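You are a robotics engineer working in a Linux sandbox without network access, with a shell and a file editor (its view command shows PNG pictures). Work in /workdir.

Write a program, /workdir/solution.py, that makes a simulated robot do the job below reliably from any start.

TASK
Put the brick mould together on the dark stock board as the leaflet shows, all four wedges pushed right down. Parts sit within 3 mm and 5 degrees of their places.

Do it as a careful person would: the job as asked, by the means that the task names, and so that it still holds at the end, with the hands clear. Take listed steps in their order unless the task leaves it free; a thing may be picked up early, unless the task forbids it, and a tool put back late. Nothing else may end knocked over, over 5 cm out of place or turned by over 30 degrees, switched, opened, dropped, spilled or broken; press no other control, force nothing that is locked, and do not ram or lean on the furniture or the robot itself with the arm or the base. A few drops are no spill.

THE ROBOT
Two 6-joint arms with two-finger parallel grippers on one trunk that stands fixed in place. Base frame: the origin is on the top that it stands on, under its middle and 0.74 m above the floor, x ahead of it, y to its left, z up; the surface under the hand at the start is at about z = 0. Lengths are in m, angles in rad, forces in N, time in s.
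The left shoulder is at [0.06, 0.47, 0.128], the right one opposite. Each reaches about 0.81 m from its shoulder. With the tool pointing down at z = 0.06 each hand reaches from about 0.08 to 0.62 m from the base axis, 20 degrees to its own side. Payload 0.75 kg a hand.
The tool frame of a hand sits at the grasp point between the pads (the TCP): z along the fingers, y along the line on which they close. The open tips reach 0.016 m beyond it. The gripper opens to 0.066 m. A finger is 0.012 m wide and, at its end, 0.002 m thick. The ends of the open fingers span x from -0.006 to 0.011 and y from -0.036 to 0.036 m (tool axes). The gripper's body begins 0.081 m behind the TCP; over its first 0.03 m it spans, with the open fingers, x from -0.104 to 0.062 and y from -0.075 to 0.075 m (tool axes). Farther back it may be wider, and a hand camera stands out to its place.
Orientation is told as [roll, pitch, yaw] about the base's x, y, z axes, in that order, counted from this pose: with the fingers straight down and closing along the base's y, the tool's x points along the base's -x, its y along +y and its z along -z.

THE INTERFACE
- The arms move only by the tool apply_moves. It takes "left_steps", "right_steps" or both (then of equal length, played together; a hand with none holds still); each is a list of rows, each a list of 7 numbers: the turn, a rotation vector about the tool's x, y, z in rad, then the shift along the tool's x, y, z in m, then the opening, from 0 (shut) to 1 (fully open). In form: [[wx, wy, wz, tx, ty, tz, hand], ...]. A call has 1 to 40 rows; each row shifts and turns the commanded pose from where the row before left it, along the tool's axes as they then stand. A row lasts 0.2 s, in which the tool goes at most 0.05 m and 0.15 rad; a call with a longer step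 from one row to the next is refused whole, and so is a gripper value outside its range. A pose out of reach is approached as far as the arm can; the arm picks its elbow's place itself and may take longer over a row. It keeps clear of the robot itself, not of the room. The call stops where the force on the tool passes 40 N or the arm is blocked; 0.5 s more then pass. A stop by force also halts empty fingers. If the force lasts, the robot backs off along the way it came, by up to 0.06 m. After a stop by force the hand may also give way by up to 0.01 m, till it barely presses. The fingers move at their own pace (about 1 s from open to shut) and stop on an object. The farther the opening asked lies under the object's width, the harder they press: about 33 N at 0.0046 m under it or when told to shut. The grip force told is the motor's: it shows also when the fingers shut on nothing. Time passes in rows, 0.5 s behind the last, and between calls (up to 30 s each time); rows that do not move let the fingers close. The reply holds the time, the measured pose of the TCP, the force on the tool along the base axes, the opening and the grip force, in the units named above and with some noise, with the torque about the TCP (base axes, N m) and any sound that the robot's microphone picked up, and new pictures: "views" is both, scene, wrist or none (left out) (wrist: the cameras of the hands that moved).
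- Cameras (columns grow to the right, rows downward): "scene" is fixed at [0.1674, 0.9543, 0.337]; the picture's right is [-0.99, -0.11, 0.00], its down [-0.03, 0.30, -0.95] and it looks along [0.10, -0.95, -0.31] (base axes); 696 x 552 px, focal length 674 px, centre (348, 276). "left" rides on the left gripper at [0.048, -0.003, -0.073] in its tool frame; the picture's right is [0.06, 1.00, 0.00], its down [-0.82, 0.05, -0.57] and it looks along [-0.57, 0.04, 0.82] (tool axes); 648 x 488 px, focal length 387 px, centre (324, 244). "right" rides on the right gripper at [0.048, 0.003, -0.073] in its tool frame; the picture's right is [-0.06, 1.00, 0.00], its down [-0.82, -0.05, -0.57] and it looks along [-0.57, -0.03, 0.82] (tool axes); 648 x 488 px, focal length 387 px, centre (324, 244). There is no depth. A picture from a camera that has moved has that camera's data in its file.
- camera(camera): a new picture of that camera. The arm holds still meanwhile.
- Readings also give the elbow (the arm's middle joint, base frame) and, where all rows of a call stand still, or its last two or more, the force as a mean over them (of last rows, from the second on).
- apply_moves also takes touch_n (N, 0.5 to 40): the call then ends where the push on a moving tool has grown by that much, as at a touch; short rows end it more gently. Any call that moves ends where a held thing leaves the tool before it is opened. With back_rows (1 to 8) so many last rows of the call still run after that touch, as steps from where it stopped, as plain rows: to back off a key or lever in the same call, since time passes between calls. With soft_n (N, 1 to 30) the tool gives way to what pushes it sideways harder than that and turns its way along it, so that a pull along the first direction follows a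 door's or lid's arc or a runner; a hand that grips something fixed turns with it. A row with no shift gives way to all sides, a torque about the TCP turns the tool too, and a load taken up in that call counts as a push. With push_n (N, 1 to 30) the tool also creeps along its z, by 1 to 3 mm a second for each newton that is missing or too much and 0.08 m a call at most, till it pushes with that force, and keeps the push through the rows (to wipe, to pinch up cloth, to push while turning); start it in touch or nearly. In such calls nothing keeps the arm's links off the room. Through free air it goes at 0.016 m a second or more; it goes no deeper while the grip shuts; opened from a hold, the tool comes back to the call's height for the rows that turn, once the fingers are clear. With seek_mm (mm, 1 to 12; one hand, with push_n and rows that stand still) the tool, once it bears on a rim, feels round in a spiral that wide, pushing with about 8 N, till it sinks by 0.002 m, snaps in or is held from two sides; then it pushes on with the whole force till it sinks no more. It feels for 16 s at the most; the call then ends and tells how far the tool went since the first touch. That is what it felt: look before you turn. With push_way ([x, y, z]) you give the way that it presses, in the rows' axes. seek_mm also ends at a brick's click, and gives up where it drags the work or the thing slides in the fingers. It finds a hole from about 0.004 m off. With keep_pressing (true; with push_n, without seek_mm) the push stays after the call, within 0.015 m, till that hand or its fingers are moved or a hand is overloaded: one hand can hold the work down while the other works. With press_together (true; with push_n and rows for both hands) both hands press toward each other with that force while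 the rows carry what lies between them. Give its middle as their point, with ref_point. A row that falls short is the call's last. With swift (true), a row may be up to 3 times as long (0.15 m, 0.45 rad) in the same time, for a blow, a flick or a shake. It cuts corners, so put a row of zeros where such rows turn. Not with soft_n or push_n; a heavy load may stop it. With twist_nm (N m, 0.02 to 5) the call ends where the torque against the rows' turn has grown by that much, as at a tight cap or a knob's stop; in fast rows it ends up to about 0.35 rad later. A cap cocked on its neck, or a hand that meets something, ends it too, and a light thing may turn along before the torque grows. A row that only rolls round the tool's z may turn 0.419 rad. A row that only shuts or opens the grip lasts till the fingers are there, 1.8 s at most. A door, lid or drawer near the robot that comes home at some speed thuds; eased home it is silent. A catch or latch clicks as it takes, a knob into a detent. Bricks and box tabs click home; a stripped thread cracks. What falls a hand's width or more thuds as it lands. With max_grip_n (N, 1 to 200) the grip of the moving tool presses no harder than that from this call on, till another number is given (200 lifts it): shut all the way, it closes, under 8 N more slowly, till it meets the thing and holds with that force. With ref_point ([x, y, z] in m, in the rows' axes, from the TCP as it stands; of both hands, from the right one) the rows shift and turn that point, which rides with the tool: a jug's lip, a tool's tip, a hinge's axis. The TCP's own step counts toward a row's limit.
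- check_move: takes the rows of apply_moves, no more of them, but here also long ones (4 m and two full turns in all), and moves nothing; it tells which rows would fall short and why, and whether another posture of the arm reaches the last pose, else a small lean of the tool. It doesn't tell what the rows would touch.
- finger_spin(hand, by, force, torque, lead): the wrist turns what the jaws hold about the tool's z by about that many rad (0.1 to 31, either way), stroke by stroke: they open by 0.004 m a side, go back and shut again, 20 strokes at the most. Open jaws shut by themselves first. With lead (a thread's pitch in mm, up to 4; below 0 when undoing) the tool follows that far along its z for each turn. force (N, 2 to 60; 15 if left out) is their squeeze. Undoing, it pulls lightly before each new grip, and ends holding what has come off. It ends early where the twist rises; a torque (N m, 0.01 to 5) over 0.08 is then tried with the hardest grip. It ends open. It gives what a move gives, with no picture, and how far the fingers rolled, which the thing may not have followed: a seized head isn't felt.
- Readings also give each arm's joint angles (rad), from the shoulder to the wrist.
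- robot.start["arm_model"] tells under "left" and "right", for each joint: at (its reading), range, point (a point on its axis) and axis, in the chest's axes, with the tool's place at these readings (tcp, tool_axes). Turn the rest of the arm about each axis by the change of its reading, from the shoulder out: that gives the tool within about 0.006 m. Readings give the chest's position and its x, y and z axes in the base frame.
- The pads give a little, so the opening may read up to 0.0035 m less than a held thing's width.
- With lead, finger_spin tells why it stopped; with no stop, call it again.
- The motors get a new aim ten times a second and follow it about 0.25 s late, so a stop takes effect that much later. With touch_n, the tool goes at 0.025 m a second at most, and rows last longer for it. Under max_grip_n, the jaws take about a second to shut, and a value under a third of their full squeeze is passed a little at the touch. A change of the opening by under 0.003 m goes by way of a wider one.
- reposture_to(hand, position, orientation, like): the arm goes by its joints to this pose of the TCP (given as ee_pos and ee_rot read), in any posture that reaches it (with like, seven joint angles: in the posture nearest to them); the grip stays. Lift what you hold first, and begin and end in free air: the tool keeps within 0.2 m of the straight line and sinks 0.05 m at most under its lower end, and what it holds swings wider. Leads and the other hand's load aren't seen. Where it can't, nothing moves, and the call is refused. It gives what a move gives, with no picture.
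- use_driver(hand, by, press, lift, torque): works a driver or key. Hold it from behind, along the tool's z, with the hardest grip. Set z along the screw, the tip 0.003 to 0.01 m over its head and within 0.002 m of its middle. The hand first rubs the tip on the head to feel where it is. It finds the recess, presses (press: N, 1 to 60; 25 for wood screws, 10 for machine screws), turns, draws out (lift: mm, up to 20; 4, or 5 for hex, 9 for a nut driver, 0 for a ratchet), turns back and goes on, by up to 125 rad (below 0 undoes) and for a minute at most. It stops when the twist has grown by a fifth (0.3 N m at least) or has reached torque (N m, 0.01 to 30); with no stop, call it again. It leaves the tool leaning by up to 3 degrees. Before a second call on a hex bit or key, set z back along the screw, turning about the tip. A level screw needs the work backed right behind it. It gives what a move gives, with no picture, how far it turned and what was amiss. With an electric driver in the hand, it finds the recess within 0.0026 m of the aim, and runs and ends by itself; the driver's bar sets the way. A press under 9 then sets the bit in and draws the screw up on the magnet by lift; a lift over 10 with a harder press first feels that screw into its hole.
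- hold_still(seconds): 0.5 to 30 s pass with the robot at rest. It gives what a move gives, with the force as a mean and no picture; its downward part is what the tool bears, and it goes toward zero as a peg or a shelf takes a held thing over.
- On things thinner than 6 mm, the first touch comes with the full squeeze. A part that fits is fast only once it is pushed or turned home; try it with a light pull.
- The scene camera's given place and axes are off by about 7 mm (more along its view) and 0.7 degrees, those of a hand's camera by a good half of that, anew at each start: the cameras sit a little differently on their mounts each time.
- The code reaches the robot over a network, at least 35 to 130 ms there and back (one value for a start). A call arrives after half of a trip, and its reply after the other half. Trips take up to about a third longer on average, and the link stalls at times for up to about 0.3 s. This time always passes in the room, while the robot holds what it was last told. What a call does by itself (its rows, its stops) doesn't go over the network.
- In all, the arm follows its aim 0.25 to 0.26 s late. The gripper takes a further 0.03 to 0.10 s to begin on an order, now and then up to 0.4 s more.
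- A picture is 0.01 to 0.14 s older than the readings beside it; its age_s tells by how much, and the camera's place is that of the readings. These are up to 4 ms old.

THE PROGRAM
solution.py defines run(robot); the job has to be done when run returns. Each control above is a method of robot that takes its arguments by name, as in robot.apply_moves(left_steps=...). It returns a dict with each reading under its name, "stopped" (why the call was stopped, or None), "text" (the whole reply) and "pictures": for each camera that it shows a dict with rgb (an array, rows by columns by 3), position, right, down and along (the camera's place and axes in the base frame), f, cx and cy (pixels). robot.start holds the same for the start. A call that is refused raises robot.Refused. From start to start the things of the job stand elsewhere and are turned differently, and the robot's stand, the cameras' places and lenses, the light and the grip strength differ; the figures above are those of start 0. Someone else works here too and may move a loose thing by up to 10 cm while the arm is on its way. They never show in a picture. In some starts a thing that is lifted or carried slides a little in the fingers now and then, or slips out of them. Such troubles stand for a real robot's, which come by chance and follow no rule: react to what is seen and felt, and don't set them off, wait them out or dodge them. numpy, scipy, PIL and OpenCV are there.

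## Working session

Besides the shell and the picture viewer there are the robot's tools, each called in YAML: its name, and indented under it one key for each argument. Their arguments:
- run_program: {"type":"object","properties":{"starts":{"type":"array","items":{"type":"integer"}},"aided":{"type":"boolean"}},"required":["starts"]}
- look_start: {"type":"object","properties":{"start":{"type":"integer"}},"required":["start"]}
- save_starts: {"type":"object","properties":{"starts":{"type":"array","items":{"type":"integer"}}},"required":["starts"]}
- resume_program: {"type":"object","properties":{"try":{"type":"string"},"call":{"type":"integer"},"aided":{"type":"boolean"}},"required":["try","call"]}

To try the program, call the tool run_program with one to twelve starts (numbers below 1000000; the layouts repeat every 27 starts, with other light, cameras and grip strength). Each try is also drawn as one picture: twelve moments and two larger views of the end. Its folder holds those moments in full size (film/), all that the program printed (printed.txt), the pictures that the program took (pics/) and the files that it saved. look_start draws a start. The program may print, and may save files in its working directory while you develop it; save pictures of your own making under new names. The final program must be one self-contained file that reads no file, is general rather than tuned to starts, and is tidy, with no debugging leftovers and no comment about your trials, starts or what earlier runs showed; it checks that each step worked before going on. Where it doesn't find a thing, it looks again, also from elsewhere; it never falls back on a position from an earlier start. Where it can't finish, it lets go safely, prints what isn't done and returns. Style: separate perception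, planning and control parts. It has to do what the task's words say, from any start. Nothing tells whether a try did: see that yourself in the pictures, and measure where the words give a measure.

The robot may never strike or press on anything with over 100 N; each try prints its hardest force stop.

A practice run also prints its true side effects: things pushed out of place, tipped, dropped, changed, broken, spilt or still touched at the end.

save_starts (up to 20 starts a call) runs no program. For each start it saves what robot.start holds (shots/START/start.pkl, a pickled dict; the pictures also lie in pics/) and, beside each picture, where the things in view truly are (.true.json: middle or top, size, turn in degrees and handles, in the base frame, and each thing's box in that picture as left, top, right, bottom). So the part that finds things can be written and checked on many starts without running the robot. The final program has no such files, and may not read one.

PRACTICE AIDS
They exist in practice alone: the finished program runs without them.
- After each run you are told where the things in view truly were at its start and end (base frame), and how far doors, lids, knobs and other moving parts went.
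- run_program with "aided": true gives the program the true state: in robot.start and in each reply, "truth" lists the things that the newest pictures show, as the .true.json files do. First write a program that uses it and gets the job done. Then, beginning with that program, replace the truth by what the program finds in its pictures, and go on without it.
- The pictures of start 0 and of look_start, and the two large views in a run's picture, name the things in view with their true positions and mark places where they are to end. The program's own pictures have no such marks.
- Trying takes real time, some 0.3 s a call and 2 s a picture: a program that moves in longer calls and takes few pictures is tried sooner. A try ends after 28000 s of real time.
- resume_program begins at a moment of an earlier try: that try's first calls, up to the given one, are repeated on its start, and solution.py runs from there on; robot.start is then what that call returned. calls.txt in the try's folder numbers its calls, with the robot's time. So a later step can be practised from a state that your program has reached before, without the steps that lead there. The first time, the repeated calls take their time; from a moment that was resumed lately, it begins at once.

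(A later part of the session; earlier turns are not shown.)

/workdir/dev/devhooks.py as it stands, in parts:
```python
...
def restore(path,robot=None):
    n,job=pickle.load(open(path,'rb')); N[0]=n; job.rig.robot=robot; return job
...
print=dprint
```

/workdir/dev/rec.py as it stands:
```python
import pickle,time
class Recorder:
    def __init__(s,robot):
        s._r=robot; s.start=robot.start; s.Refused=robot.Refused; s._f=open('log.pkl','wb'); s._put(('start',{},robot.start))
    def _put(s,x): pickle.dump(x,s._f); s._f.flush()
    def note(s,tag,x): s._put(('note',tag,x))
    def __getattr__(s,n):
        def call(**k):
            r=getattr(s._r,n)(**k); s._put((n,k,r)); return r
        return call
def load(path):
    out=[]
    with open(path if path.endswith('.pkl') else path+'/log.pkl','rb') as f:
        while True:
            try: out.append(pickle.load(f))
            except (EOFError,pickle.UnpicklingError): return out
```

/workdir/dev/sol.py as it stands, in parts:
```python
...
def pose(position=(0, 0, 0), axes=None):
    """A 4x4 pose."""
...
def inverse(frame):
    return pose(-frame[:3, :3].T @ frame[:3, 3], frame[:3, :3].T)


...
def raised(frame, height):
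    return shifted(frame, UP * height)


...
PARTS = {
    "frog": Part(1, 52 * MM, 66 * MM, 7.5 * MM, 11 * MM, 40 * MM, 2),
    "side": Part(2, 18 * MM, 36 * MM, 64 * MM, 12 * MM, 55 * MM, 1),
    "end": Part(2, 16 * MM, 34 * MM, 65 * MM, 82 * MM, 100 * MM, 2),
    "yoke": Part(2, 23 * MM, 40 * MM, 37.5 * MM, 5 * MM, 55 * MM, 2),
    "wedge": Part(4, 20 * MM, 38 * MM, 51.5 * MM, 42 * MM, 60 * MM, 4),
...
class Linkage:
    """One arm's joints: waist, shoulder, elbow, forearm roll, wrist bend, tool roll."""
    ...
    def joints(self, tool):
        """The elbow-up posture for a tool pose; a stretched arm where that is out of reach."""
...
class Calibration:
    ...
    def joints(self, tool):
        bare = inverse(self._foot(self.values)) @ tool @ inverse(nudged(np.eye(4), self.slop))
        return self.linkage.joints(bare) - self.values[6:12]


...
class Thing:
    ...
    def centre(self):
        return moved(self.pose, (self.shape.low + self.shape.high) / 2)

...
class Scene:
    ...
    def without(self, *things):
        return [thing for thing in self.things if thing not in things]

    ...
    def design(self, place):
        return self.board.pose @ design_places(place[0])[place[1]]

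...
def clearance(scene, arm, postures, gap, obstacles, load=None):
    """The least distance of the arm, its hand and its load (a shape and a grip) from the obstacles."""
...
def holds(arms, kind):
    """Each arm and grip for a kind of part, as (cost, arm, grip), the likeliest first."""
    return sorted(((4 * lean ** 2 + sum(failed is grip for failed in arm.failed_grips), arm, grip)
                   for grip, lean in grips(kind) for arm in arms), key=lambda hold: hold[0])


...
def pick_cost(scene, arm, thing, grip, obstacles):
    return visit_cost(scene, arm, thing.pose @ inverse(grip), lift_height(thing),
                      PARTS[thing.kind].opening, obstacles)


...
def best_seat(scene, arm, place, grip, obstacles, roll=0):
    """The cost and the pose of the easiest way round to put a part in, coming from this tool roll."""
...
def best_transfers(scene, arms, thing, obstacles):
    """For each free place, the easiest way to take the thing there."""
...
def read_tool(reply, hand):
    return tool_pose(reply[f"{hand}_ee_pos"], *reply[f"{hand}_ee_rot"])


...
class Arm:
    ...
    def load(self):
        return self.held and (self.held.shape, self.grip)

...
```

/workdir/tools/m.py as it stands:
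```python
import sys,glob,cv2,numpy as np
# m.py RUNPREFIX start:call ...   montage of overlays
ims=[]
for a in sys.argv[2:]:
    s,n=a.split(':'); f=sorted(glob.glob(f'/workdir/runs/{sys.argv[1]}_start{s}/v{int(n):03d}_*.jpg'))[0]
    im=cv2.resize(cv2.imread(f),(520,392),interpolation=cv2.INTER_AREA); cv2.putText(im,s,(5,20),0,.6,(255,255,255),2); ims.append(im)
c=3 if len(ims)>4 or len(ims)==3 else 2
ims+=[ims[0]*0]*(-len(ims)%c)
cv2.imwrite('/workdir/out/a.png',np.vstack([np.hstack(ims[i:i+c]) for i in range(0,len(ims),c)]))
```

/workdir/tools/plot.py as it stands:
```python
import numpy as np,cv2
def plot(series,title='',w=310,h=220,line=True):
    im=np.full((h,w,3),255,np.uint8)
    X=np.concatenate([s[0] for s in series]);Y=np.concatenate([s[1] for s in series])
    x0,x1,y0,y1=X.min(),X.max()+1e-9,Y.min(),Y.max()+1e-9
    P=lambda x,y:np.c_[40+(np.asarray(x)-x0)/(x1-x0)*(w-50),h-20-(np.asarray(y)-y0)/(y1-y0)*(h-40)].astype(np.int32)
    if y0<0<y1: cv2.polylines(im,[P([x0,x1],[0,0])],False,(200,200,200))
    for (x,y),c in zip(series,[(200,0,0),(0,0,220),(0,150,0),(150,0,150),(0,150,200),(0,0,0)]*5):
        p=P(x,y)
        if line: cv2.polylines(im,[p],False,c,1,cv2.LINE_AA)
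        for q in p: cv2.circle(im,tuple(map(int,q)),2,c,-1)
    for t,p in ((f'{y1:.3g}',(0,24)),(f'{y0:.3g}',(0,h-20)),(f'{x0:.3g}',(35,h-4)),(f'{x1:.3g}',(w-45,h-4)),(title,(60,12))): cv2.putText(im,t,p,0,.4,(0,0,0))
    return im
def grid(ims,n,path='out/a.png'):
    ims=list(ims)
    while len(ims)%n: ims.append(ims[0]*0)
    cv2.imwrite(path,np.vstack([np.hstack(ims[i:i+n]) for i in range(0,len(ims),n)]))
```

View /workdir/out/a.png

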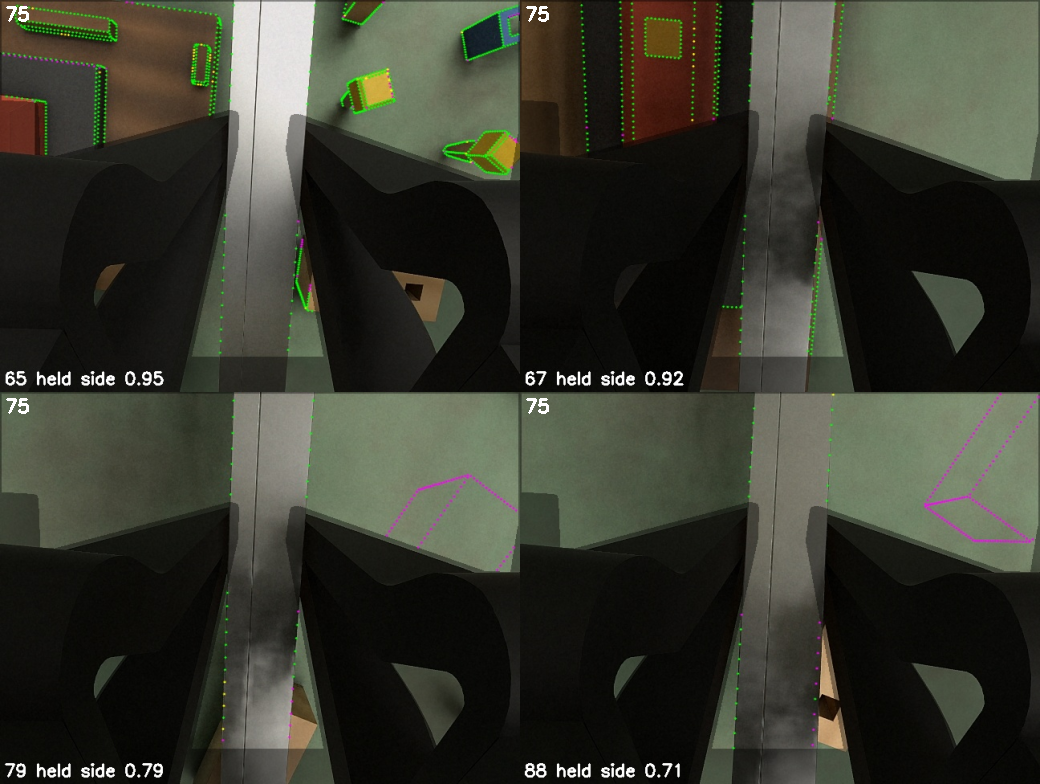

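```bash
cd /workdir && python3 - <<'EOF'
import sys; sys.path.insert(0,'dev'); sys.path.insert(0,'tools')
from off import *
L=[x for x in load('runs/020_start56') if x[0]!='note']
for i in range(50,310):
    n,k,r=L[i]
    if r.get('pictures') and i in (56,80,93,95,107,118,127,139,159,161,169,178,186,219,230,239,248,257,279,288,297,308):
        print(i,[(t['name'][6:],np.round(t['centre'],4).tolist(),t['yaw'],t['tilt']) for t in r['truth'] if t['name'] in('mould side','mould end') and abs(t['centre'][1]+.03)<.15])
EOF
python3 tools/m.py 020 56:80 56:95 56:107 56:127 56:161 56:308
```

```text
56 [('side', [0.267, -0.031, 0.061], 90.0, 0)]
80 [('side', [0.267, -0.031, 0.061], 90.0, 0), ('side', [0.393, -0.031, 0.061], -90.0, 0)]
93 [('side', [0.267, -0.031, 0.061], 90.0, 0), ('end', [0.329, 0.092, 0.161], -92.0, 0), ('side', [0.393, -0.031, 0.061], -90.0, 0)]
95 [('side', [0.267, -0.031, 0.061], 90.0, 0), ('end', [0.328, 0.093, 0.157], -92.0, 0), ('side', [0.393, -0.031, 0.061], -90.0, 0)]
107 [('side', [0.259, -0.03, 0.062], 90.0, 12), ('end', [0.322, 0.092, 0.159], -91.0, 19), ('side', [0.393, -0.03, 0.061], -90.0, 0)]
118 [('side', [0.26, -0.03, 0.062], 90.0, 11), ('end', [0.319, 0.092, 0.161], -91.0, 5), ('side', [0.4, -0.029, 0.062], -90.0, 10)]
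127 [('side', [0.26, -0.03, 0.062], 90.0, 10), ('end', [0.324, 0.092, 0.158], -92.0, 2), ('side', [0.4, -0.029, 0.062], -90.0, 11)]
139 [('side', [0.26, -0.03, 0.062], 90.0, 10), ('side', [0.4, -0.029, 0.062], -90.0, 10)]
159 [('side', [0.26, -0.03, 0.062], 90.0, 10), ('end', [0.332, 0.093, 0.162], -92.0, 1), ('side', [0.4, -0.029, 0.062], -90.0, 10)]
161 [('side', [0.26, -0.03, 0.062], 90.0, 10), ('end', [0.331, 0.092, 0.158], -92.0, 2), ('side', [0.4, -0.029, 0.062], -90.0, 10)]
169 [('side', [0.259, -0.03, 0.062], 90.0, 11), ('end', [0.327, 0.09, 0.16], -92.0, 10), ('side', [0.4, -0.029, 0.062], -90.0, 10)]
178 [('side', [0.26, -0.03, 0.062], 90.0, 11), ('end', [0.328, 0.092, 0.162], -91.0, 3), ('side', [0.4, -0.029, 0.062], -90.0, 10)]
186 [('side', [0.26, -0.031, 0.062], 90.0, 10), ('end', [0.328, 0.092, 0.16], -92.0, 3), ('side', [0.4, -0.029, 0.062], -90.0, 10)]
219 [('side', [0.26, -0.031, 0.062], 90.0, 11), ('end', [0.328, 0.093, 0.156], -92.0, 1), ('side', [0.4, -0.029, 0.062], -90.0, 10)]
230 [('side', [0.259, -0.031, 0.062], 90.0, 11), ('end', [0.328, 0.091, 0.164], -92.0, 0), ('side', [0.4, -0.029, 0.062], -90.0, 10)]
239 [('side', [0.259, -0.031, 0.062], 90.0, 11), ('end', [0.325, 0.093, 0.16], -92.0, 1), ('side', [0.4, -0.029, 0.062], -90.0, 10)]
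248 [('side', [0.259, -0.031, 0.063], 90.0, 11), ('end', [0.325, 0.091, 0.164], -92.0, 1), ('side', [0.393, -0.03, 0.061], -90.0, 0)]
257 [('side', [0.259, -0.03, 0.063], 90.0, 12), ('side', [0.394, -0.03, 0.061], -90.0, 0)]
279 [('side', [0.259, -0.03, 0.063], 90.0, 12), ('end', [0.333, 0.093, 0.158], -91.0, 0), ('side', [0.394, -0.03, 0.061], -90.0, 0)]
288 [('side', [0.259, -0.03, 0.063], 90.0, 12), ('end', [0.33, 0.091, 0.156], -91.0, 8), ('side', [0.393, -0.031, 0.061], -90.0, 0)]
297 [('side', [0.259, -0.03, 0.063], 90.0, 12), ('end', [0.33, 0.092, 0.16], -91.0, 6), ('side', [0.393, -0.031, 0.061], -90.0, 0)]
308 [('side', [0.259, -0.031, 0.063], 90.0, 11), ('end', [0.331, 0.093, 0.061], -90.0, 0), ('side', [0.393, -0.03, 0.061], -90.0, 0)]
```

View /workdir/out/a.png

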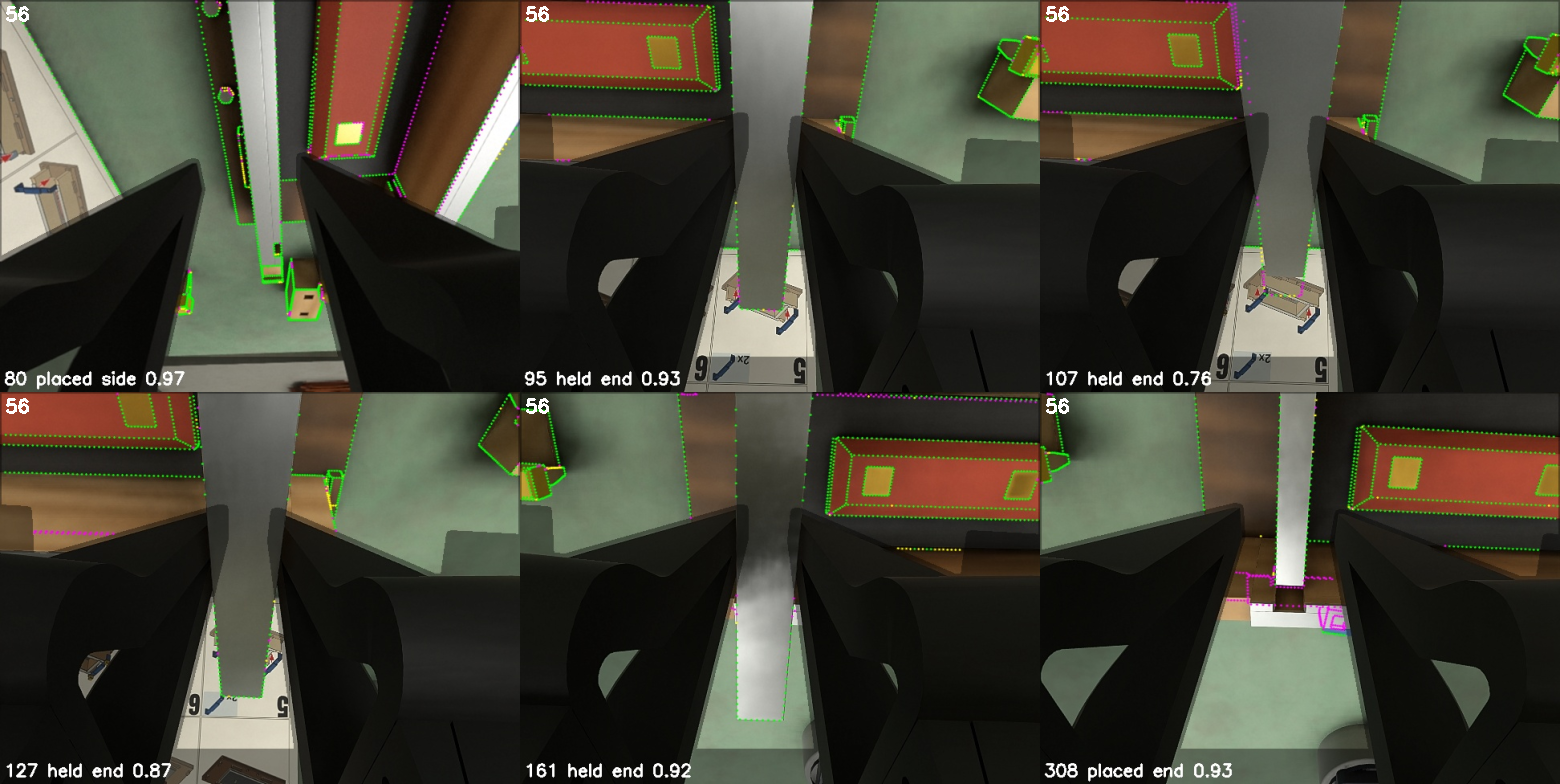

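```bash
cd /workdir && cat > tools/stat.py <<'EOF'
import re,glob,sys,collections
C=collections.defaultdict(list)
for d in sorted(sum((glob.glob(f'/workdir/runs/{p}_*') for p in sys.argv[1:]),[])):
    txt=open(d+'/dev.txt').read()
    for blk in re.split(r'\n(?=(?:frog|side|end|yoke|wedge) (?:left|right) from)',txt)[1:]:
        kind=blk.split()[0]; n=blk.count('align 0')
        if "to ('" in blk.split('\n')[0]:
            C[kind].append((d.split('start')[1],n,blk.count('wiggled'),'Setback' in blk))
for k,v in C.items():
    print(k,len(v),'retries',[(s,n) for s,n,w,b in v if n>1],'wiggled',sum(w>0 for s,n,w,b in v),'setbacks',[s for s,n,w,b in v if b])
EOF
mv tools/stat.py tools/stats.py; python3 tools/stats.py 018 019 020; for s in 019_start27 019_start35 020_start42 020_start64; do grep -A14 "^end" runs/$s/dev.txt | grep "lower\|wigg" | cut -c1-70 | paste - - - - ; done
```

```text
frog 21 retries [('47', 2)] wiggled 0 setbacks ['29', '29', '48', '43']
side 36 retries [('43', 2), ('75', 2), ('75', 2)] wiggled 2 setbacks ['27', '27', '29', '41', '43', '43', '47', '48', '46', '75']
end 35 retries [('35', 2), ('56', 5), ('56', 5), ('56', 5), ('56', 3), ('56', 3)] wiggled 5 setbacks ['56', '56', '56']
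yoke 40 retries [] wiggled 5 setbacks ['29', '29', '56', '75', '75', '75', '75', '75', '75', '75']
wedge 66 retries [] wiggled 0 setbacks ['35', '43', '43', '43', '43', '43', '47']
   lower 75 at 75.7 miss 0.6 [ 3.4 -4.9  2.3]	   lower 55 at 56.1 miss 1.0 [ 0.6 -0.7  2.4]	   lower 35 at 35.4 miss 1.0 [ 0.  -0.6  2.8]	   lower 75 at 74.7 miss 1.2 [0.2 0.3 2.4]
   lower 55 at 55.2 miss 0.5 [-0.2 -0.3  2.1]	   lower 35 at 35.3 miss 0.6 [ 1.3 -0.4  2.3]		
   lower 75 at 74.8 miss 2.1 [ 1.8 -0.4  2.9]	   lower 55 at 55.4 miss 1.9 [ 1.3 -0.3  2. ]	   lower 35 at 34.7 miss 1.6 [1.2 0.1 2.1]	   lower 15 at 14.9 miss 1.8 [ 1.6 -1.   2.6]
   lower -4 at 2.6 miss 0.7 [-1.5  0.2 17.5]	   lower -4 at 2.3 miss 1.7 [ 2.7 -4.1 -0.1]	   lower 75 at 76.0 miss 1.5 [5.7 6.7 2.7]	   lower 55 at 57.1 miss 1.5 [ 8.7 10.3  1.2]
   lower 35 at 36.3 miss 1.3 [1.8 2.6 4. ]	   lower 15 at 16.5 miss 1.2 [0.8 2.1 3.1]	   lower -4 at -1.9 miss 1.2 [-1.7 -1.   5. ]	
   lower 75 at 76.3 miss 0.8 [ 8.4 11.7  4.1]	   lower 50 at 52.7 miss 1.1 [ 7.4 11.   2.5]	   lower 25 at 24.5 miss 1.1 [1.8 0.3 3.7]	   lower -4 at -1.2 miss 2.1 [ 2.5  2.6 10.4]
   lower 75 at 76.5 miss 0.8 [ 2.7 -0.8  4.3]	   lower 50 at 50.8 miss 0.5 [1.3 0.6 3.3]	   lower 25 at 26.4 miss 1.2 [ 0.9 -0.6  3.6]	   lower -4 at -0.2 miss 1.5 [ 2.3 -2.5 13.3]
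   lower 75 at 75.4 miss 1.0 [ 0.8 -2.   2.8]	   lower 50 at 50.7 miss 1.2 [ 1.1 -2.8  2.8]	   lower 25 at 25.8 miss 1.2 [ 2.4 -1.7  2.7]	   lower -4 at -0.8 miss 1.9 [ 2.8 -2.6  7.4]
   lower 75 at 75.8 miss 0.4 [ 7.8 10.9  2. ]	   lower 50 at 51.9 miss 1.4 [ 7.1 10.4  2. ]	   lower 25 at 24.2 miss 1.1 [1.2 0.7 2.7]	   lower -4 at -2.2 miss 1.0 [-0.5  2.8 13.6]
```

```bash
cd /workdir && cat src/m3b_view.py
```

```text
CHROMA = np.float32([(-0.23, -0.22), (0.16, -0.45), (-0.07, -0.06), (0.75, -0.3), (-0.48, 0.35), (0.1, -1.35)])
CHROMA_SPREAD = np.float32([(0.07, 0.07), (0.11, 0.17), (0.06, 0.07), (0.2, 0.2), (0.18, 0.17), (0.14, 0.33)])


def chroma(rgb):
    logs = np.log(np.asarray(rgb, np.float32) + 6)
    return logs[..., ::2] - logs[..., 1:2]


def colour_shares(chromas):
    """How likely each pixel is to show each of the colours TABLE to YELLOW."""
    misses = [((chromas[..., 0] - mean[0]) / spread[0]) ** 2 + ((chromas[..., 1] - mean[1]) / spread[1]) ** 2
              for mean, spread in zip(CHROMA, CHROMA_SPREAD)]
    odds = np.exp(0.5 * (np.min(misses, axis=0) - misses))
    return odds / odds.sum(0)


def colour_cast(pictures):
    """A camera's tint, told from the green of the table, which fills most of these pictures."""
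    chromas = np.vstack([chroma(cv2.blur(picture["rgb"], (5, 5))[::6, ::6]).reshape(-1, 2)
                         for picture in pictures])
    green = CHROMA[TABLE]
    for radius in (0.2, 0.12, 0.08, 0.08):
        green = chromas[np.linalg.norm(chromas - green, axis=1) < radius].mean(0)
    return green - CHROMA[TABLE]


def across(image, pixels, normals, offsets):
    """The image along a short line across each edge, smoothed along the edge."""
    grid = (pixels[:, None] + offsets[:, None] * normals[:, None]).astype(np.float32)
    along = (normals[:, None, ::-1] * (1, -1)).astype(np.float32)
    return sum(cv2.remap(image, grid + step * along, None, cv2.INTER_LINEAR,
                         borderMode=cv2.BORDER_REPLICATE) for step in (-1.5, -0.5, 0.5, 1.5)) / 4


def peak_offsets(slopes, best, offsets):
    """Where each row of slopes peaks near its best column, to a fraction of a column."""
    a, b, c = (slopes[np.arange(len(best)), best + k] for k in (-1, 0, 1))
    part = np.clip(0.5 * (a - c) / np.minimum(a - 2 * b + c, -1e-6), -0.5, 0.5)
    return offsets[best] + part * (offsets[1] - offsets[0])


def levers(frame, points, gradients):
    """How a measure with these gradients at these points changes as the frame is nudged."""
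    local = gradients @ frame[:3, :3]
    return np.hstack([local, np.cross(moved(inverse(frame), points), local)])


def robust_step(slopes, misses, weights, scales, known, spread):
    """The step that best cancels the misses, discounting wild ones and keeping known + step small."""
    step, prior = np.zeros(len(known)), spread ** -2.0
    for _ in range(5):
        weighted = slopes.T * (weights / (1 + ((misses - slopes @ step) / scales) ** 2) ** 2)
        step = np.linalg.solve(weighted @ slopes + np.diag(prior), weighted @ misses - prior * known)
    return step


class Pinhole:
    def __init__(self, picture, frame):
        self.frame, self.focal = frame, picture["f"]
        self.centre = np.array([picture["cx"], picture["cy"]]) - 0.5

    def project(self, points):
        local = (points - self.frame[:3, 3]) @ self.frame[:3, :3]
        return local[:, :2] / np.maximum(local[:, 2:], 1e-3) * self.focal + self.centre, local[:, 2]

    def rays(self, pixels):
        return np.c_[(pixels - self.centre) / self.focal, np.ones(len(pixels))] @ self.frame[:3, :3].T

    def normals(self, points, ways):
        """Each edge's normal in the picture, and how little it is foreshortened."""
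        pixels, depth = self.project(points)
        along = self.project(points + ways * MM)[0] - pixels
        length = np.linalg.norm(along, axis=1) + 1e-9
        return along[:, ::-1] * (-1, 1) / length[:, None], length * depth / (self.focal * MM)

    def gradients(self, points, normals):
        """By how many pixels each point's picture moves along its normal as the point moves."""
        pixels, depth = self.project(points)
        local = np.c_[normals * self.focal, -(normals * (pixels - self.centre)).sum(1)]
        return local / depth[:, None] @ self.frame[:3, :3].T


def find_mount(pictures, gap, nominal):
    """The camera's true pose on its gripper, from the fingers' outline in the pictures' mean."""
    grey = np.mean([picture["rgb"].mean(2) for picture in pictures], axis=0).astype(np.float32)
    points, ways = [], []
    for first, last, shares in FINGER_OUTLINE:
        for sign, (a, b) in zip((1, -1), on_fingers([first, last], gap)):
            points += [a + share * (b - a) for share in shares]
            ways += [sign * (b - a) / np.linalg.norm(b - a)] * len(shares)
    points, ways, step = np.array(points), np.array(ways), np.zeros(6)
    for reach in (40, 30, 20, 12, 8, 4, 3, 2):
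        camera = Pinhole(pictures[0], nudged(nominal, step))
        pixels, normals = camera.project(points)[0], camera.normals(points, ways)[0]
        offsets = np.arange(-reach - 3, reach + 3.1, 0.5)
        lines = across(grey, pixels, normals, offsets)
        rise = np.roll(lines, -2, 1) - np.roll(lines, 2, 1)
        best = 5 + (rise * (np.roll(lines, 4, 1) < 85))[:, 5:-5].argmax(1)
        seen = (rise[np.arange(len(best)), best] > 12) & (pixels > 4).all(1) & (
            pixels < np.array(grey.shape[::-1]) - 5).all(1)
        scale = max(0.7, reach / 3)
        step += robust_step(-levers(camera.frame, points, camera.gradients(points, normals)),
                            peak_offsets(rise, best, offsets), seen / scale ** 2, scale, step,
                            np.array([3 * MM, 3 * MM, 5 * MM, 0.004, 0.004, 0.004]))
    return nudged(nominal, step)


Shot = collections.namedtuple("Shot", "calibration picture q gap other_arm")


class View(Pinhole):
    """A hand camera's picture, placed by the posture in which it was taken."""

    def __init__(self, shot):
        super().__init__(shot.picture, shot.calibration.mount)
        self.calibration, self.q, self.slop = shot.calibration, shot.q, shot.calibration.slop.copy()
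        self.nominal_focal = self.focal
        self.rgb = shot.picture["rgb"].astype(np.float32)
        self.hidden = np.zeros(self.rgb.shape[:2], np.uint8)
        self.hidden[[0, 1, -2, -1]] = self.hidden[:, [0, 1, -2, -1]] = 1
        self.hidden[int(0.91 * len(self.hidden)):] = 1
        self.hide(finger_hulls(shot.gap) + on_fingers(FINGER_CARRIAGE, shot.gap), 9)
        self.place()
        self.hide(shot.other_arm, 3)

    def place(self):
        values = self.calibration.values
        self.tool = nudged(self.calibration.model(self.q, values), self.slop)
        self.frame = self.tool @ self.calibration.mount
        self.focal = self.nominal_focal * (1 + values[-1])

    def outline(self, points):
        """The convex outline of the points in the picture; empty if they are behind the camera."""
        pixels, depth = self.project(points)
        pixels = np.clip(pixels[depth > 0.002], -2e4, 2e4).astype(np.int32)
        return cv2.convexHull(pixels) if len(pixels) >= 3 else ()

    def hide(self, hulls, rim):
        for outline in filter(len, map(self.outline, hulls)):
            cv2.fillConvexPoly(self.hidden, outline, 1)
            cv2.polylines(self.hidden, [outline], True, 1, rim)

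    def shows(self, pixels):
        height, width = self.hidden.shape
        return self.hidden[np.clip(pixels[..., 1] + 0.5, 0, height - 1).astype(int),
                           np.clip(pixels[..., 0] + 0.5, 0, width - 1).astype(int)] == 0

    def colours(self, rgb):
        return colour_shares(chroma(rgb) - self.calibration.colour_cast)

    def colour_maps(self):
        """Each colour's share in each pixel, at half size."""
        return self.colours(cv2.resize(self.rgb, None, fx=0.5, fy=0.5, interpolation=cv2.INTER_AREA))

    def cast(self, things, pixels):
        """What each pixel should show: depth, (thing, solid, face), colour and surface normal."""
        rays, eye = self.rays(pixels), self.frame[:3, 3]
        depth = eye[2] / np.maximum(-rays[:, 2], 1e-3) + MM
        owners, colours = np.full((len(rays), 3), -1), np.full(len(rays), TABLE)
        normals = np.tile(UP, (len(rays), 1))
        for index, thing in enumerate(things):
            axes = thing.pose[:3, :3]
            far, solid, face = thing.shape.cast((eye - thing.pose[:3, 3]) @ axes, rays @ axes)
            met = np.nonzero(far < depth)[0]
            depth[met], colours[met] = far[met], thing.shape.colours[solid[met]]
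            owners[met] = np.c_[np.full(len(met), index), solid[met], face[met]]
            normals[met] = thing.shape.planes[solid[met], face[met], :3] @ axes.T
        return depth, owners, colours, normals


class Edges:
    """Points on the edges of the wanted things that a view should show among all the things."""

    def __init__(self, view, things, wanted):
        points, ways, steps, owners = (np.concatenate(part) for part in zip(
            *[self._facing(view, thing, things.index(thing)) for thing in wanted]))
        pixels, depth = view.project(points)
        normals, length = view.normals(points, ways)
        flanks = np.vstack([pixels - 1.3 * normals, pixels + 1.3 * normals])
        far, met, colours, facing = (part.reshape(2, len(points), *part.shape[1:])
                                     for part in view.cast(things, flanks))
        own = (met[..., :2] == owners[:, :2]).all(2) & (met[..., 2:] == owners[:, 2:]).any(2)
        spots = view.frame[:3, 3] + view.rays(flanks).reshape(2, -1, 3) * far[..., None]
        joined = np.abs(((spots - points) * facing).sum(2)) < 0.1 * MM
        seamless = joined.all(0) & ((facing[0] * facing[1]).sum(1) > 0.9) & (colours[0] == colours[1])
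        keep = (own.any(0) & (joined | (far > depth - 0.1 * MM)).all(0) & ~seamless
                & (colours != VAGUE).all(0) & (length > 0.25))
        self.view, self.points, self.pixels = view, points[keep], pixels[keep]
        self.normals, self.depth, self.colours = normals[keep], depth[keep], colours[:, keep]
        self.thing = owners[keep, 0]
        self.lengths = np.clip((length * steps * view.focal / depth)[keep] / 4, 0.3, 3)

    @staticmethod
    def _facing(view, thing, index):
        shape = thing.shape
        points = moved(thing.pose, shape.edge_points)
        pixels, depth = view.project(points)
        eye = moved(inverse(thing.pose), view.frame[:3, 3])
        faces = shape.planes[shape.edge_owners[:, :1], shape.edge_owners[:, 1:]]
        keep = (depth > 0.02) & view.shows(pixels) & (faces @ np.r_[eye, 1] > 0).any(1)
        return (points[keep], shape.edge_ways[keep] @ thing.pose[:3, :3].T, shape.edge_steps[keep],
                np.c_[np.full(keep.sum(), index), shape.edge_owners[keep]])

    def search(self, reach):
        """How far along its normal each edge lies in the picture, and how sure that is."""
        if not len(self.points):
            return np.zeros((2, 0))
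        fine = 2 if reach <= 4 else 1
        flank = int(2.5 * fine)
        offsets = np.arange(-reach * fine - flank, reach * fine + flank + 1) / fine
        lines = across(self.view.rgb, self.pixels, self.normals, offsets)
        change = np.roll(lines, -fine, 1) - np.roll(lines, fine, 1)
        tint = change - change.mean(2, keepdims=True)
        slopes = np.sqrt((change ** 2 + 6 * tint ** 2).sum(2) / (lines.mean(2) + 20))
        shown = self.view.shows(self.pixels[:, None] + offsets[:, None] * self.normals[:, None])
        rows, shares = np.arange(len(lines)), self.view.colours(lines) + 0.03
        shares[GREY] += 0.5 * shares[TABLE]  # steel mirrors the green room
        before, after = (shares[colour, rows] * shown for colour in self.colours)
        middle = slice(flank, -flank)
        peaks = ((slopes >= np.roll(slopes, 1, 1)) & (slopes > np.roll(slopes, -1, 1)))[:, middle]
        scores = (peaks * np.minimum(slopes[:, middle], 4) * before[:, :-2 * flank] * after[:, 2 * flank:]
                  * np.exp(-0.5 * (offsets[middle] / reach) ** 2))
        sure = np.clip((scores.max(1) - 0.5) / 1.5, 0, 1)
        return peak_offsets(slopes, scores.argmax(1) + flank, offsets), sure

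    def trust(self, reach):
        """The wider the search, the sooner are creases, and then wooden outlines, mistaken."""
        crease = self.colours[0] == self.colours[1]
        common = self.colours.max(0) <= WOOD
        return (self.lengths * np.where(crease, 0.5 if reach <= 4 else 0.1, 1)
                * np.where(common & (reach > 12), 0.1, 1))
```

```bash
cd /workdir/tools && cat > /tmp/c46.py <<'EOF'
from off import *
import devhooks as DEV; DEV.LOUD=True
job=DEV.restore('/workdir/runs/020_start46/ck055.pkl'); sc=job.scene
th=[t for t in sc.loose if t.kind=='side'][0]
print([(t.kind,t.centre.round(3)) for t in sc.things])
for cost,arm,grip in holds(job.arms,'side'):
    tool=th.pose@inverse(grip); q=arm.calibration.joints(tool)
    if arm.hand=='left': continue
    per={o.kind+str(i):round(clearance(sc,arm,[q],PARTS['side'].opening,[o])*1e3) for i,o in enumerate(sc.without(th))}
    print(arm.hand,round(cost,1),q.round(2),round(pick_cost(sc,arm,th,grip,sc.without(th)),1),{k:v for k,v in per.items() if v<10},round(best_seat(sc,arm,('side',0),grip,sc.without(th))[0],1))
EOF
cp /tmp/c46.py c46.py; python3 c46.py; rm c46.py
```

```text
[('pole', array([-0.044,  0.   ,  0.3  ])), ('foot', array([0.06 , 0.47 , 0.085])), ('foot', array([ 0.06 , -0.47 ,  0.085])), ('board', array([0.384, 0.07 , 0.021])), ('leaflet', array([0.715, 0.069, 0.132])), ('side', array([ 0.426, -0.153,  0.041])), ('end', array([ 0.156, -0.195,  0.041])), ('end', array([0.193, 0.234, 0.041])), ('holder', array([0.465, 0.394, 0.024])), ('holder', array([ 0.465, -0.256,  0.024])), ('yoke', array([ 0.27 , -0.31 ,  0.021])), ('yoke', array([0.606, 0.419, 0.021])), ('wedge', array([ 0.399, -0.372,  0.031])), ('wedge', array([ 0.454, -0.36 ,  0.031])), ('wedge', array([0.53 , 0.436, 0.031])), ('wedge',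 array([0.341, 0.337, 0.031])), ('frog', array([0.385, 0.069, 0.042])), ('side', array([0.32 , 0.068, 0.061]))]
right 0.0 [ 0.72  0.71  1.15 -0.02  1.31  0.73] 0.5 {} inf
right 0.0 [ 0.72  0.69  1.17 -0.02  1.3  -2.41] 0.5 {} inf
right 0.1 [ 0.77  0.62  1.3  -0.15  1.12  0.83] 0.3 {} inf
right 0.1 [ 0.68  0.8   1.    0.09  1.51 -2.47] 0.8 {} inf
right 0.1 [0.67 0.82 0.97 0.09 1.52 0.67] 0.8 {} inf
right 0.1 [ 0.78  0.61  1.33 -0.16  1.11 -2.3 ] 0.4 {} inf
right 0.5 [ 0.82  0.55  1.45 -0.34  0.95  0.99] 0.4 {} inf
right 0.5 [ 0.64  0.93  0.8   0.18  1.73 -2.5 ] inf {} inf
right 0.5 [0.63 0.95 0.77 0.18 1.74 0.64] inf {} inf
right 0.5 [ 0.83  0.54  1.47 -0.34  0.94 -2.13] 0.4 {} inf
right 0.8 [ 0.85  0.53  1.51 -0.45  0.88  1.1 ] 0.4 {} inf
right 0.8 [ 0.62  1.    0.69  0.23  1.84 -2.5 ] inf {} inf
right 0.8 [0.61 1.03 0.65 0.23 1.85 0.64] inf {} inf
right 0.8 [ 0.86  0.52  1.53 -0.46  0.87 -2.02] 0.4 {} inf
right 1.1 [ 0.88  0.51  1.57 -0.58  0.82  1.24] 0.5 {} inf
right 1.1 [ 0.6   1.08  0.56  0.28  1.96 -2.48] inf {} inf
right 1.1 [0.6  1.11 0.52 0.28 1.97 0.66] inf {} inf
right 1.1 [ 0.89  0.5   1.59 -0.59  0.81 -1.88] 0.6 {'side16': 3} inf
right 1.5 [ 0.59  1.18  0.41  0.34  2.09 -2.45] inf {} inf
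```

```bash
cd /workdir/tools && cat > c46.py <<'EOF'
from off import *
import devhooks as DEV; DEV.LOUD=True
job=DEV.restore('/workdir/runs/020_start46/ck055.pkl'); sc=job.scene
th=[t for t in sc.loose if t.kind=='side'][0]; l=job.arms[1].linkage; print(l.upper,l.fore,l.hand)
for cost,arm,grip in holds(job.arms,'side'):
    if arm.hand=='left' or cost<.4: continue
    for pl in (0,1):
        tool=sc.design(('side',pl))@inverse(grip); 
        qs=[arm.calibration.joints(raised(tool,h)) for h in (0,.055)]
        if qs[0][2]>0: print(pl,round(cost,1),qs[0].round(2),qs[1].round(2),round(clearance(sc,arm,qs,.032,[t for t in sc.without(th) if t.kind!='side'])*1e3))
EOF
python3 c46.py
```

```text
0.30592320931894 0.30002924857420155 0.19981634067312917
0 0.5 [ 0.88  1.31  0.02  0.2   1.57 -0.64] [ 0.89  1.23  0.02  0.2   1.65 -0.62] 21
1 0.5 [ 1.17  1.33  0.02 -0.18  2.14  2.7 ] [ 1.17  1.26  0.02 -0.19  2.21  2.68] 22
0 0.5 [ 1.01  1.35  0.02 -0.23  2.09  2.52] [ 1.01  1.28  0.02 -0.24  2.16  2.51] 13
1 0.5 [ 1.07  0.91  0.78  0.16  1.19 -0.53] [ 1.07  0.9   0.6   0.15  1.37 -0.49] 25
0 0.5 [ 1.01  1.36  0.02 -0.23  2.09 -0.61] [ 1.01  1.28  0.02 -0.24  2.16 -0.63] 17
1 0.5 [1.06 0.89 0.82 0.16 1.16 2.6 ] [1.06 0.88 0.65 0.15 1.34 2.64] 36
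0 0.5 [0.88 1.31 0.02 0.2  1.57 2.5 ] [0.88 1.23 0.02 0.2  1.65 2.51] 25
1 0.5 [ 1.17  1.34  0.02 -0.18  2.13 -0.44] [ 1.17  1.26  0.02 -0.19  2.21 -0.45] 24
0 0.8 [ 0.87  1.32  0.02  0.26  1.5  -0.66] [ 0.87  1.23  0.02  0.26  1.58 -0.64] 24
1 0.8 [ 1.18  1.35  0.02 -0.23  2.2   2.69] [ 1.18  1.27  0.02 -0.24  2.28  2.67] 28
0 0.8 [ 1.02  1.36  0.02 -0.29  2.15  2.51] [ 1.02  1.29  0.02 -0.3   2.22  2.49] 9
1 0.8 [ 1.05  0.84  0.91  0.23  1.05 -0.59] [ 1.05  0.82  0.76  0.21  1.21 -0.54] 22
0 0.8 [ 1.02  1.37  0.02 -0.29  2.15 -0.63] [ 1.02  1.3   0.02 -0.3   2.21 -0.65] 18
1 0.8 [1.05 0.83 0.95 0.23 1.03 2.54] [1.05 0.8  0.81 0.21 1.19 2.59] 36
0 0.8 [0.86 1.32 0.02 0.26 1.5  2.47] [0.86 1.24 0.02 0.26 1.58 2.5 ] 33
1 0.8 [ 1.18  1.35  0.02 -0.22  2.2  -0.45] [ 1.18  1.28  0.02 -0.24  2.27 -0.47] 27
0 1.1 [ 0.85  1.24  0.18  0.33  1.35 -0.72] [ 0.85  1.24  0.02  0.32  1.51 -0.66] 17
1 1.1 [ 1.19  1.37  0.02 -0.27  2.27  2.67] [ 1.19  1.29  0.02 -0.29  2.34  2.65] 19
0 1.1 [ 1.03  1.38  0.02 -0.35  2.21  2.49] [ 1.03  1.31  0.02 -0.36  2.27  2.46] 12
1 1.1 [ 1.03  0.8   1.03  0.31  0.92 -0.66] [ 1.04  0.76  0.9   0.28  1.07 -0.6 ] 17
0 1.1 [ 1.04  1.38  0.02 -0.34  2.2  -0.64] [ 1.04  1.31  0.02 -0.36  2.27 -0.67] 23
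1 1.1 [1.03 0.78 1.06 0.32 0.9  2.46] [1.03 0.74 0.94 0.28 1.05 2.52] 36
0 1.1 [0.84 1.19 0.31 0.34 1.29 2.4 ] [0.84 1.24 0.02 0.32 1.51 2.48] 36
1 1.1 [ 1.19  1.37  0.02 -0.27  2.26 -0.47] [ 1.19  1.3   0.02 -0.28  2.33 -0.49] 26
0 1.5 [ 1.04  1.39  0.02 -0.41  2.26  2.47] [ 1.04  1.33  0.02 -0.43  2.33  2.43] 11
1 1.5 [ 1.02  0.76  1.13  0.42  0.8  -0.77] [ 1.02  0.71  1.02  0.36  0.94 -0.68] 13
```

```bash
cd /workdir/tools && cat > c46.py <<'EOF'
from off import *
import devhooks as DEV; DEV.LOUD=True
job=DEV.restore('/workdir/runs/020_start46/ck031.pkl'); sc=job.scene
for th in [t for t in sc.loose if t.kind=='side']:
    print(th.centre,[(t.cost,t.arm and t.arm.hand) for t in best_transfers(sc,job.arms,th,sc.without(th))])
    for cost,arm,grip in holds(job.arms,'side'):
        pc=pick_cost(sc,arm,th,grip,sc.without(th))
        if pc<np.inf: print('  ',arm.hand,round(cost,1),round(pc,1),[round(best_seat(sc,arm,('side',k),grip,sc.without(th))[0],1) for k in (0,1)],arm.calibration.joints(th.pose@inverse(grip)).round(2),[arm.calibration.joints(sc.design(('side',k))@inverse(grip))[[2,5]].round(2) for k in (0,1)])
EOF
python3 c46.py
```

```text
[ 0.426 -0.153  0.041] [(inf, None), (inf, None)]
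   right 0.0 0.5 [np.float64(inf), np.float64(inf)] [ 0.72  0.71  1.15 -0.02  1.31  0.73] [array([ 0.02, -0.6 ]), array([0.02, 2.71])]
   right 0.0 0.5 [np.float64(inf), np.float64(inf)] [ 0.72  0.69  1.17 -0.02  1.3  -2.41] [array([0.02, 2.54]), array([ 0.02, -0.43])]
   right 0.1 0.3 [np.float64(inf), np.float64(inf)] [ 0.77  0.62  1.3  -0.15  1.12  0.83] [array([ 0.02, -0.61]), array([0.02, 2.71])]
   right 0.1 0.8 [np.float64(inf), np.float64(inf)] [ 0.68  0.8   1.    0.09  1.51 -2.47] [array([0.02, 2.54]), array([ 0.39, -0.45])]
   right 0.1 0.8 [np.float64(inf), np.float64(inf)] [0.67 0.82 0.97 0.09 1.52 0.67] [array([ 0.02, -0.6 ]), array([0.47, 2.68])]
   right 0.1 0.4 [np.float64(inf), np.float64(inf)] [ 0.78  0.61  1.33 -0.16  1.11 -2.3 ] [array([0.02, 2.53]), array([ 0.02, -0.43])]
   right 0.5 0.4 [np.float64(inf), np.float64(inf)] [ 0.82  0.55  1.45 -0.34  0.95  0.99] [array([ 0.02, -0.64]), array([0.02, 2.7 ])]
   right 0.5 0.4 [np.float64(inf), np.float64(inf)] [ 0.83  0.54  1.47 -0.34  0.94 -2.13] [array([0.02, 2.5 ]), array([ 0.02, -0.44])]
   right 0.8 0.4 [np.float64(inf), np.float64(inf)] [ 0.85  0.53  1.51 -0.45  0.88  1.1 ] [array([ 0.02, -0.66]), array([0.02, 2.69])]
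   right 0.8 0.4 [np.float64(inf), np.float64(inf)] [ 0.86  0.52  1.53 -0.46  0.87 -2.02] [array([0.02, 2.47]), array([ 0.02, -0.45])]
   right 1.1 0.5 [np.float64(inf), np.float64(inf)] [ 0.88  0.51  1.57 -0.58  0.82  1.24] [array([ 0.18, -0.72]), array([0.02, 2.67])]
   right 1.1 0.5 [np.float64(inf), np.float64(inf)] [ 0.89  0.5   1.59 -0.59  0.81 -1.88] [array([0.31, 2.4 ]), array([ 0.02, -0.47])]
[0.409 0.29  0.041] [(np.float64(1.2513422165277688), 'left'), (np.float64(1.1254349147319087), 'left')]
   left 0.0 0.7 [np.float64(inf), np.float64(0.4)] [-0.51  0.4   1.63  0.06  1.11  2.64] [array([ 0.59, -2.37]), array([1.15, 0.57])]
   left 0.0 0.3 [np.float64(inf), np.float64(0.9)] [-0.5   0.42  1.61  0.07  1.12 -0.5 ] [array([0.55, 0.77]), array([ 1.17, -2.56])]
   left 0.1 0.9 [np.float64(inf), np.float64(0.3)] [-0.47  0.5   1.49 -0.02  1.31  2.71] [array([ 0.1 , -2.38]), array([1.32, 0.66])]
   left 0.1 0.4 [np.float64(0.7), np.float64(1.1)] [-0.55  0.33  1.74  0.19  0.93 -0.61] [array([0.8 , 0.84]), array([ 0.99, -2.61])]
   left 0.1 0.6 [np.float64(0.8), np.float64(0.8)] [-0.56  0.32  1.76  0.18  0.92  2.52] [array([ 0.83, -2.29]), array([0.96, 0.53])]
   left 0.1 0.5 [np.float64(inf), np.float64(0.8)] [-0.46  0.52  1.47 -0.01  1.32 -0.43] [array([-0.  ,  0.76]), array([ 1.34, -2.47])]
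   left 0.5 1.0 [np.float64(inf), np.float64(0.4)] [-0.43  0.61  1.35 -0.08  1.5   2.75] [array([-0.  , -2.36]), array([1.47, 0.8 ])]
   left 0.5 0.6 [np.float64(0.5), np.float64(inf)] [-0.61  0.26  1.87  0.37  0.75 -0.8 ] [array([1.  , 0.96]), array([ 0.78, -2.63])]
   left 0.5 0.6 [np.float64(0.7), np.float64(inf)] [-0.62  0.25  1.89  0.37  0.74  2.33] [array([ 1.02, -2.17]), array([0.75, 0.51])]
   left 0.5 0.7 [np.float64(inf), np.float64(0.7)] [-0.43  0.63  1.33 -0.07  1.51 -0.39] [array([-0.  ,  0.78]), array([ 1.49, -2.32])]
   left 0.8 1.0 [np.float64(inf), np.float64(0.5)] [-0.41  0.67  1.28 -0.11  1.6   2.76] [array([-0.  , -2.34]), array([1.54, 0.9 ])]
   left 0.8 0.7 [np.float64(0.5), np.float64(inf)] [-0.64  0.24  1.93  0.5   0.67 -0.94] [array([1.08, 1.04]), array([ 0.66, -2.62])]
   left 0.8 0.7 [np.float64(0.6), np.float64(inf)] [-0.65  0.23  1.96  0.5   0.66  2.19] [array([ 1.1 , -2.09]), array([0.63, 0.52])]
   left 0.8 1.0 [np.float64(inf), np.float64(0.7)] [-0.41  0.69  1.25 -0.1   1.6  -0.38] [array([-0.  ,  0.79]), array([ 1.56, -2.22])]
   left 1.1 1.4 [np.float64(inf), np.float64(0.6)] [-0.4   0.73  1.21 -0.13  1.7   2.77] [array([-0.  , -2.33]), array([1.61, 1.03])]
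   left 1.1 0.8 [np.float64(0.5), np.float64(inf)] [-0.67  0.21  1.99  0.67  0.6  -1.12] [array([1.16, 1.14]), array([ 0.53, -2.61])]
   left 1.1 0.9 [np.float64(0.6), np.float64(inf)] [-0.68  0.21  2.01  0.68  0.59  2.01] [array([ 1.17, -1.99]), array([0.48, 0.53])]
   left 1.1 1.5 [np.float64(inf), np.float64(0.8)] [-0.4   0.75  1.18 -0.13  1.7  -0.37] [array([-0.  ,  0.81]), array([ 1.63, -2.09])]
   left 1.5 1.0 [np.float64(0.5), np.float64(inf)] [-0.7   0.2   2.05  0.88  0.55 -1.34] [array([1.22, 1.25]), array([ 0.35, -2.58])]
```

```bash
cd /workdir/tools && cat > elb.py <<'EOF'
from off import *
import glob,re
rows=[]
for d in sorted(sum((glob.glob(f'/workdir/runs/{p}_*') for p in sys.argv[1:]),[])):
    L=[x for x in load(d) if x[0]!='note']; st=L[0][2]; txt=open(d+'/dev.txt').read()
    for blk in re.split(r'\n(?=(?:frog|side|end|yoke|wedge) (?:left|right) from)',txt)[1:]:
        kind,h=blk.split()[:2]; link=Linkage(st['arm_model'][h],np.array(st['chest position']))
        held=re.findall(r'held #(\d+)',blk); al=re.findall(r'align (\d) miss (\S+) dz (\S+)',blk)
        if len(held)<3 or not al: continue
        q=link.joints(read_tool(L[int(held[1])][2],h)); 
        first=[a for i,a in enumerate(al) if all(int(b[0])==j for j,b in enumerate(al[:i+1]))]
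        F=max(np.linalg.norm(L[i][2][h+'_ft_force']) for i in range(int(held[0]),int(held[2])))
        rows.append((q[2],q[1],kind,d.split('start')[1],len(first),float(first[-1][1]),max(abs(float(a[2])) for a in first),F))
rows.sort()
for r in rows[:26]: print('elbow %.2f sh %.2f %s %s n %d last %.1f dz %.1f F %.0f'%r)
R=np.array([(r[0],r[4],r[5],r[6]) for r in rows])
for a,b in ((0,.5),(.5,.65),(.65,.8),(.8,1),(1,1.3),(1.3,3)):
    m=(R[:,0]>=a)&(R[:,0]<b); print(a,b,m.sum(),R[m,1:].mean(0),R[m,1:].max(0))
EOF
python3 elb.py 018 019 020
```

```text
elbow 0.27 sh 1.10 side 75 n 4 last 5.8 dz 19.4 F 20
elbow 0.41 sh 1.04 side 48 n 4 last 3.3 dz 13.7 F 28
elbow 0.41 sh 1.04 side 43 n 4 last 2.4 dz 6.0 F 21
elbow 0.43 sh 1.01 side 43 n 4 last 1.3 dz 2.5 F 21
elbow 0.46 sh 0.90 end 48 n 4 last 1.5 dz 8.6 F 17
elbow 0.51 sh 0.85 end 47 n 1 last 0.5 dz 1.4 F 17
elbow 0.51 sh 0.94 side 1 n 4 last 2.6 dz 4.0 F 19
elbow 0.56 sh 0.94 side 47 n 4 last 2.4 dz 2.1 F 18
elbow 0.57 sh 0.92 side 42 n 1 last 0.5 dz 2.6 F 19
elbow 0.57 sh 0.93 side 27 n 3 last 0.9 dz 3.4 F 15
elbow 0.58 sh 0.95 side 75 n 4 last 3.7 dz 8.0 F 8
elbow 0.58 sh 0.86 wedge 48 n 2 last 0.8 dz 4.4 F 17
elbow 0.59 sh 0.90 side 53 n 4 last 1.6 dz 1.7 F 17
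elbow 0.59 sh 0.87 wedge 43 n 2 last 0.5 dz 0.4 F 6
elbow 0.59 sh 0.91 side 29 n 2 last 0.8 dz 3.9 F 16
elbow 0.60 sh 0.83 end 43 n 2 last 0.6 dz 1.4 F 18
elbow 0.60 sh 0.91 side 35 n 2 last 0.5 dz 2.1 F 17
elbow 0.60 sh 0.90 side 44 n 4 last 1.9 dz 1.1 F 18
elbow 0.60 sh 0.83 end 43 n 1 last 0.3 dz 0.9 F 19
elbow 0.61 sh 0.90 side 41 n 4 last 2.3 dz 8.3 F 17
elbow 0.62 sh 0.81 end 75 n 4 last 1.6 dz 7.4 F 16
elbow 0.62 sh 0.87 side 64 n 1 last 0.4 dz 2.0 F 18
elbow 0.63 sh 0.83 yoke 43 n 2 last 0.9 dz 1.9 F 18
elbow 0.64 sh 0.86 side 56 n 3 last 0.6 dz 6.0 F 19
elbow 0.65 sh 0.84 side 1 n 4 last 2.1 dz 10.0 F 17
elbow 0.65 sh 0.81 yoke 48 n 4 last 0.6 dz 4.3 F 17
0 0.5 5 [ 4.    2.86 10.04] [ 4.   5.8 19.4]
0.5 0.65 20 [2.7   1.275 3.65 ] [ 4.   3.7 10. ]
0.65 0.8 21 [3.    0.786 2.814] [4.  1.8 6.2]
0.8 1 33 [2.667 0.706 2.382] [4.  1.5 6.4]
1 1.3 52 [2.231 0.677 1.321] [4.  1.8 3.6]
1.3 3 54 [2.056 0.598 1.037] [4.  1.6 2.8]
```

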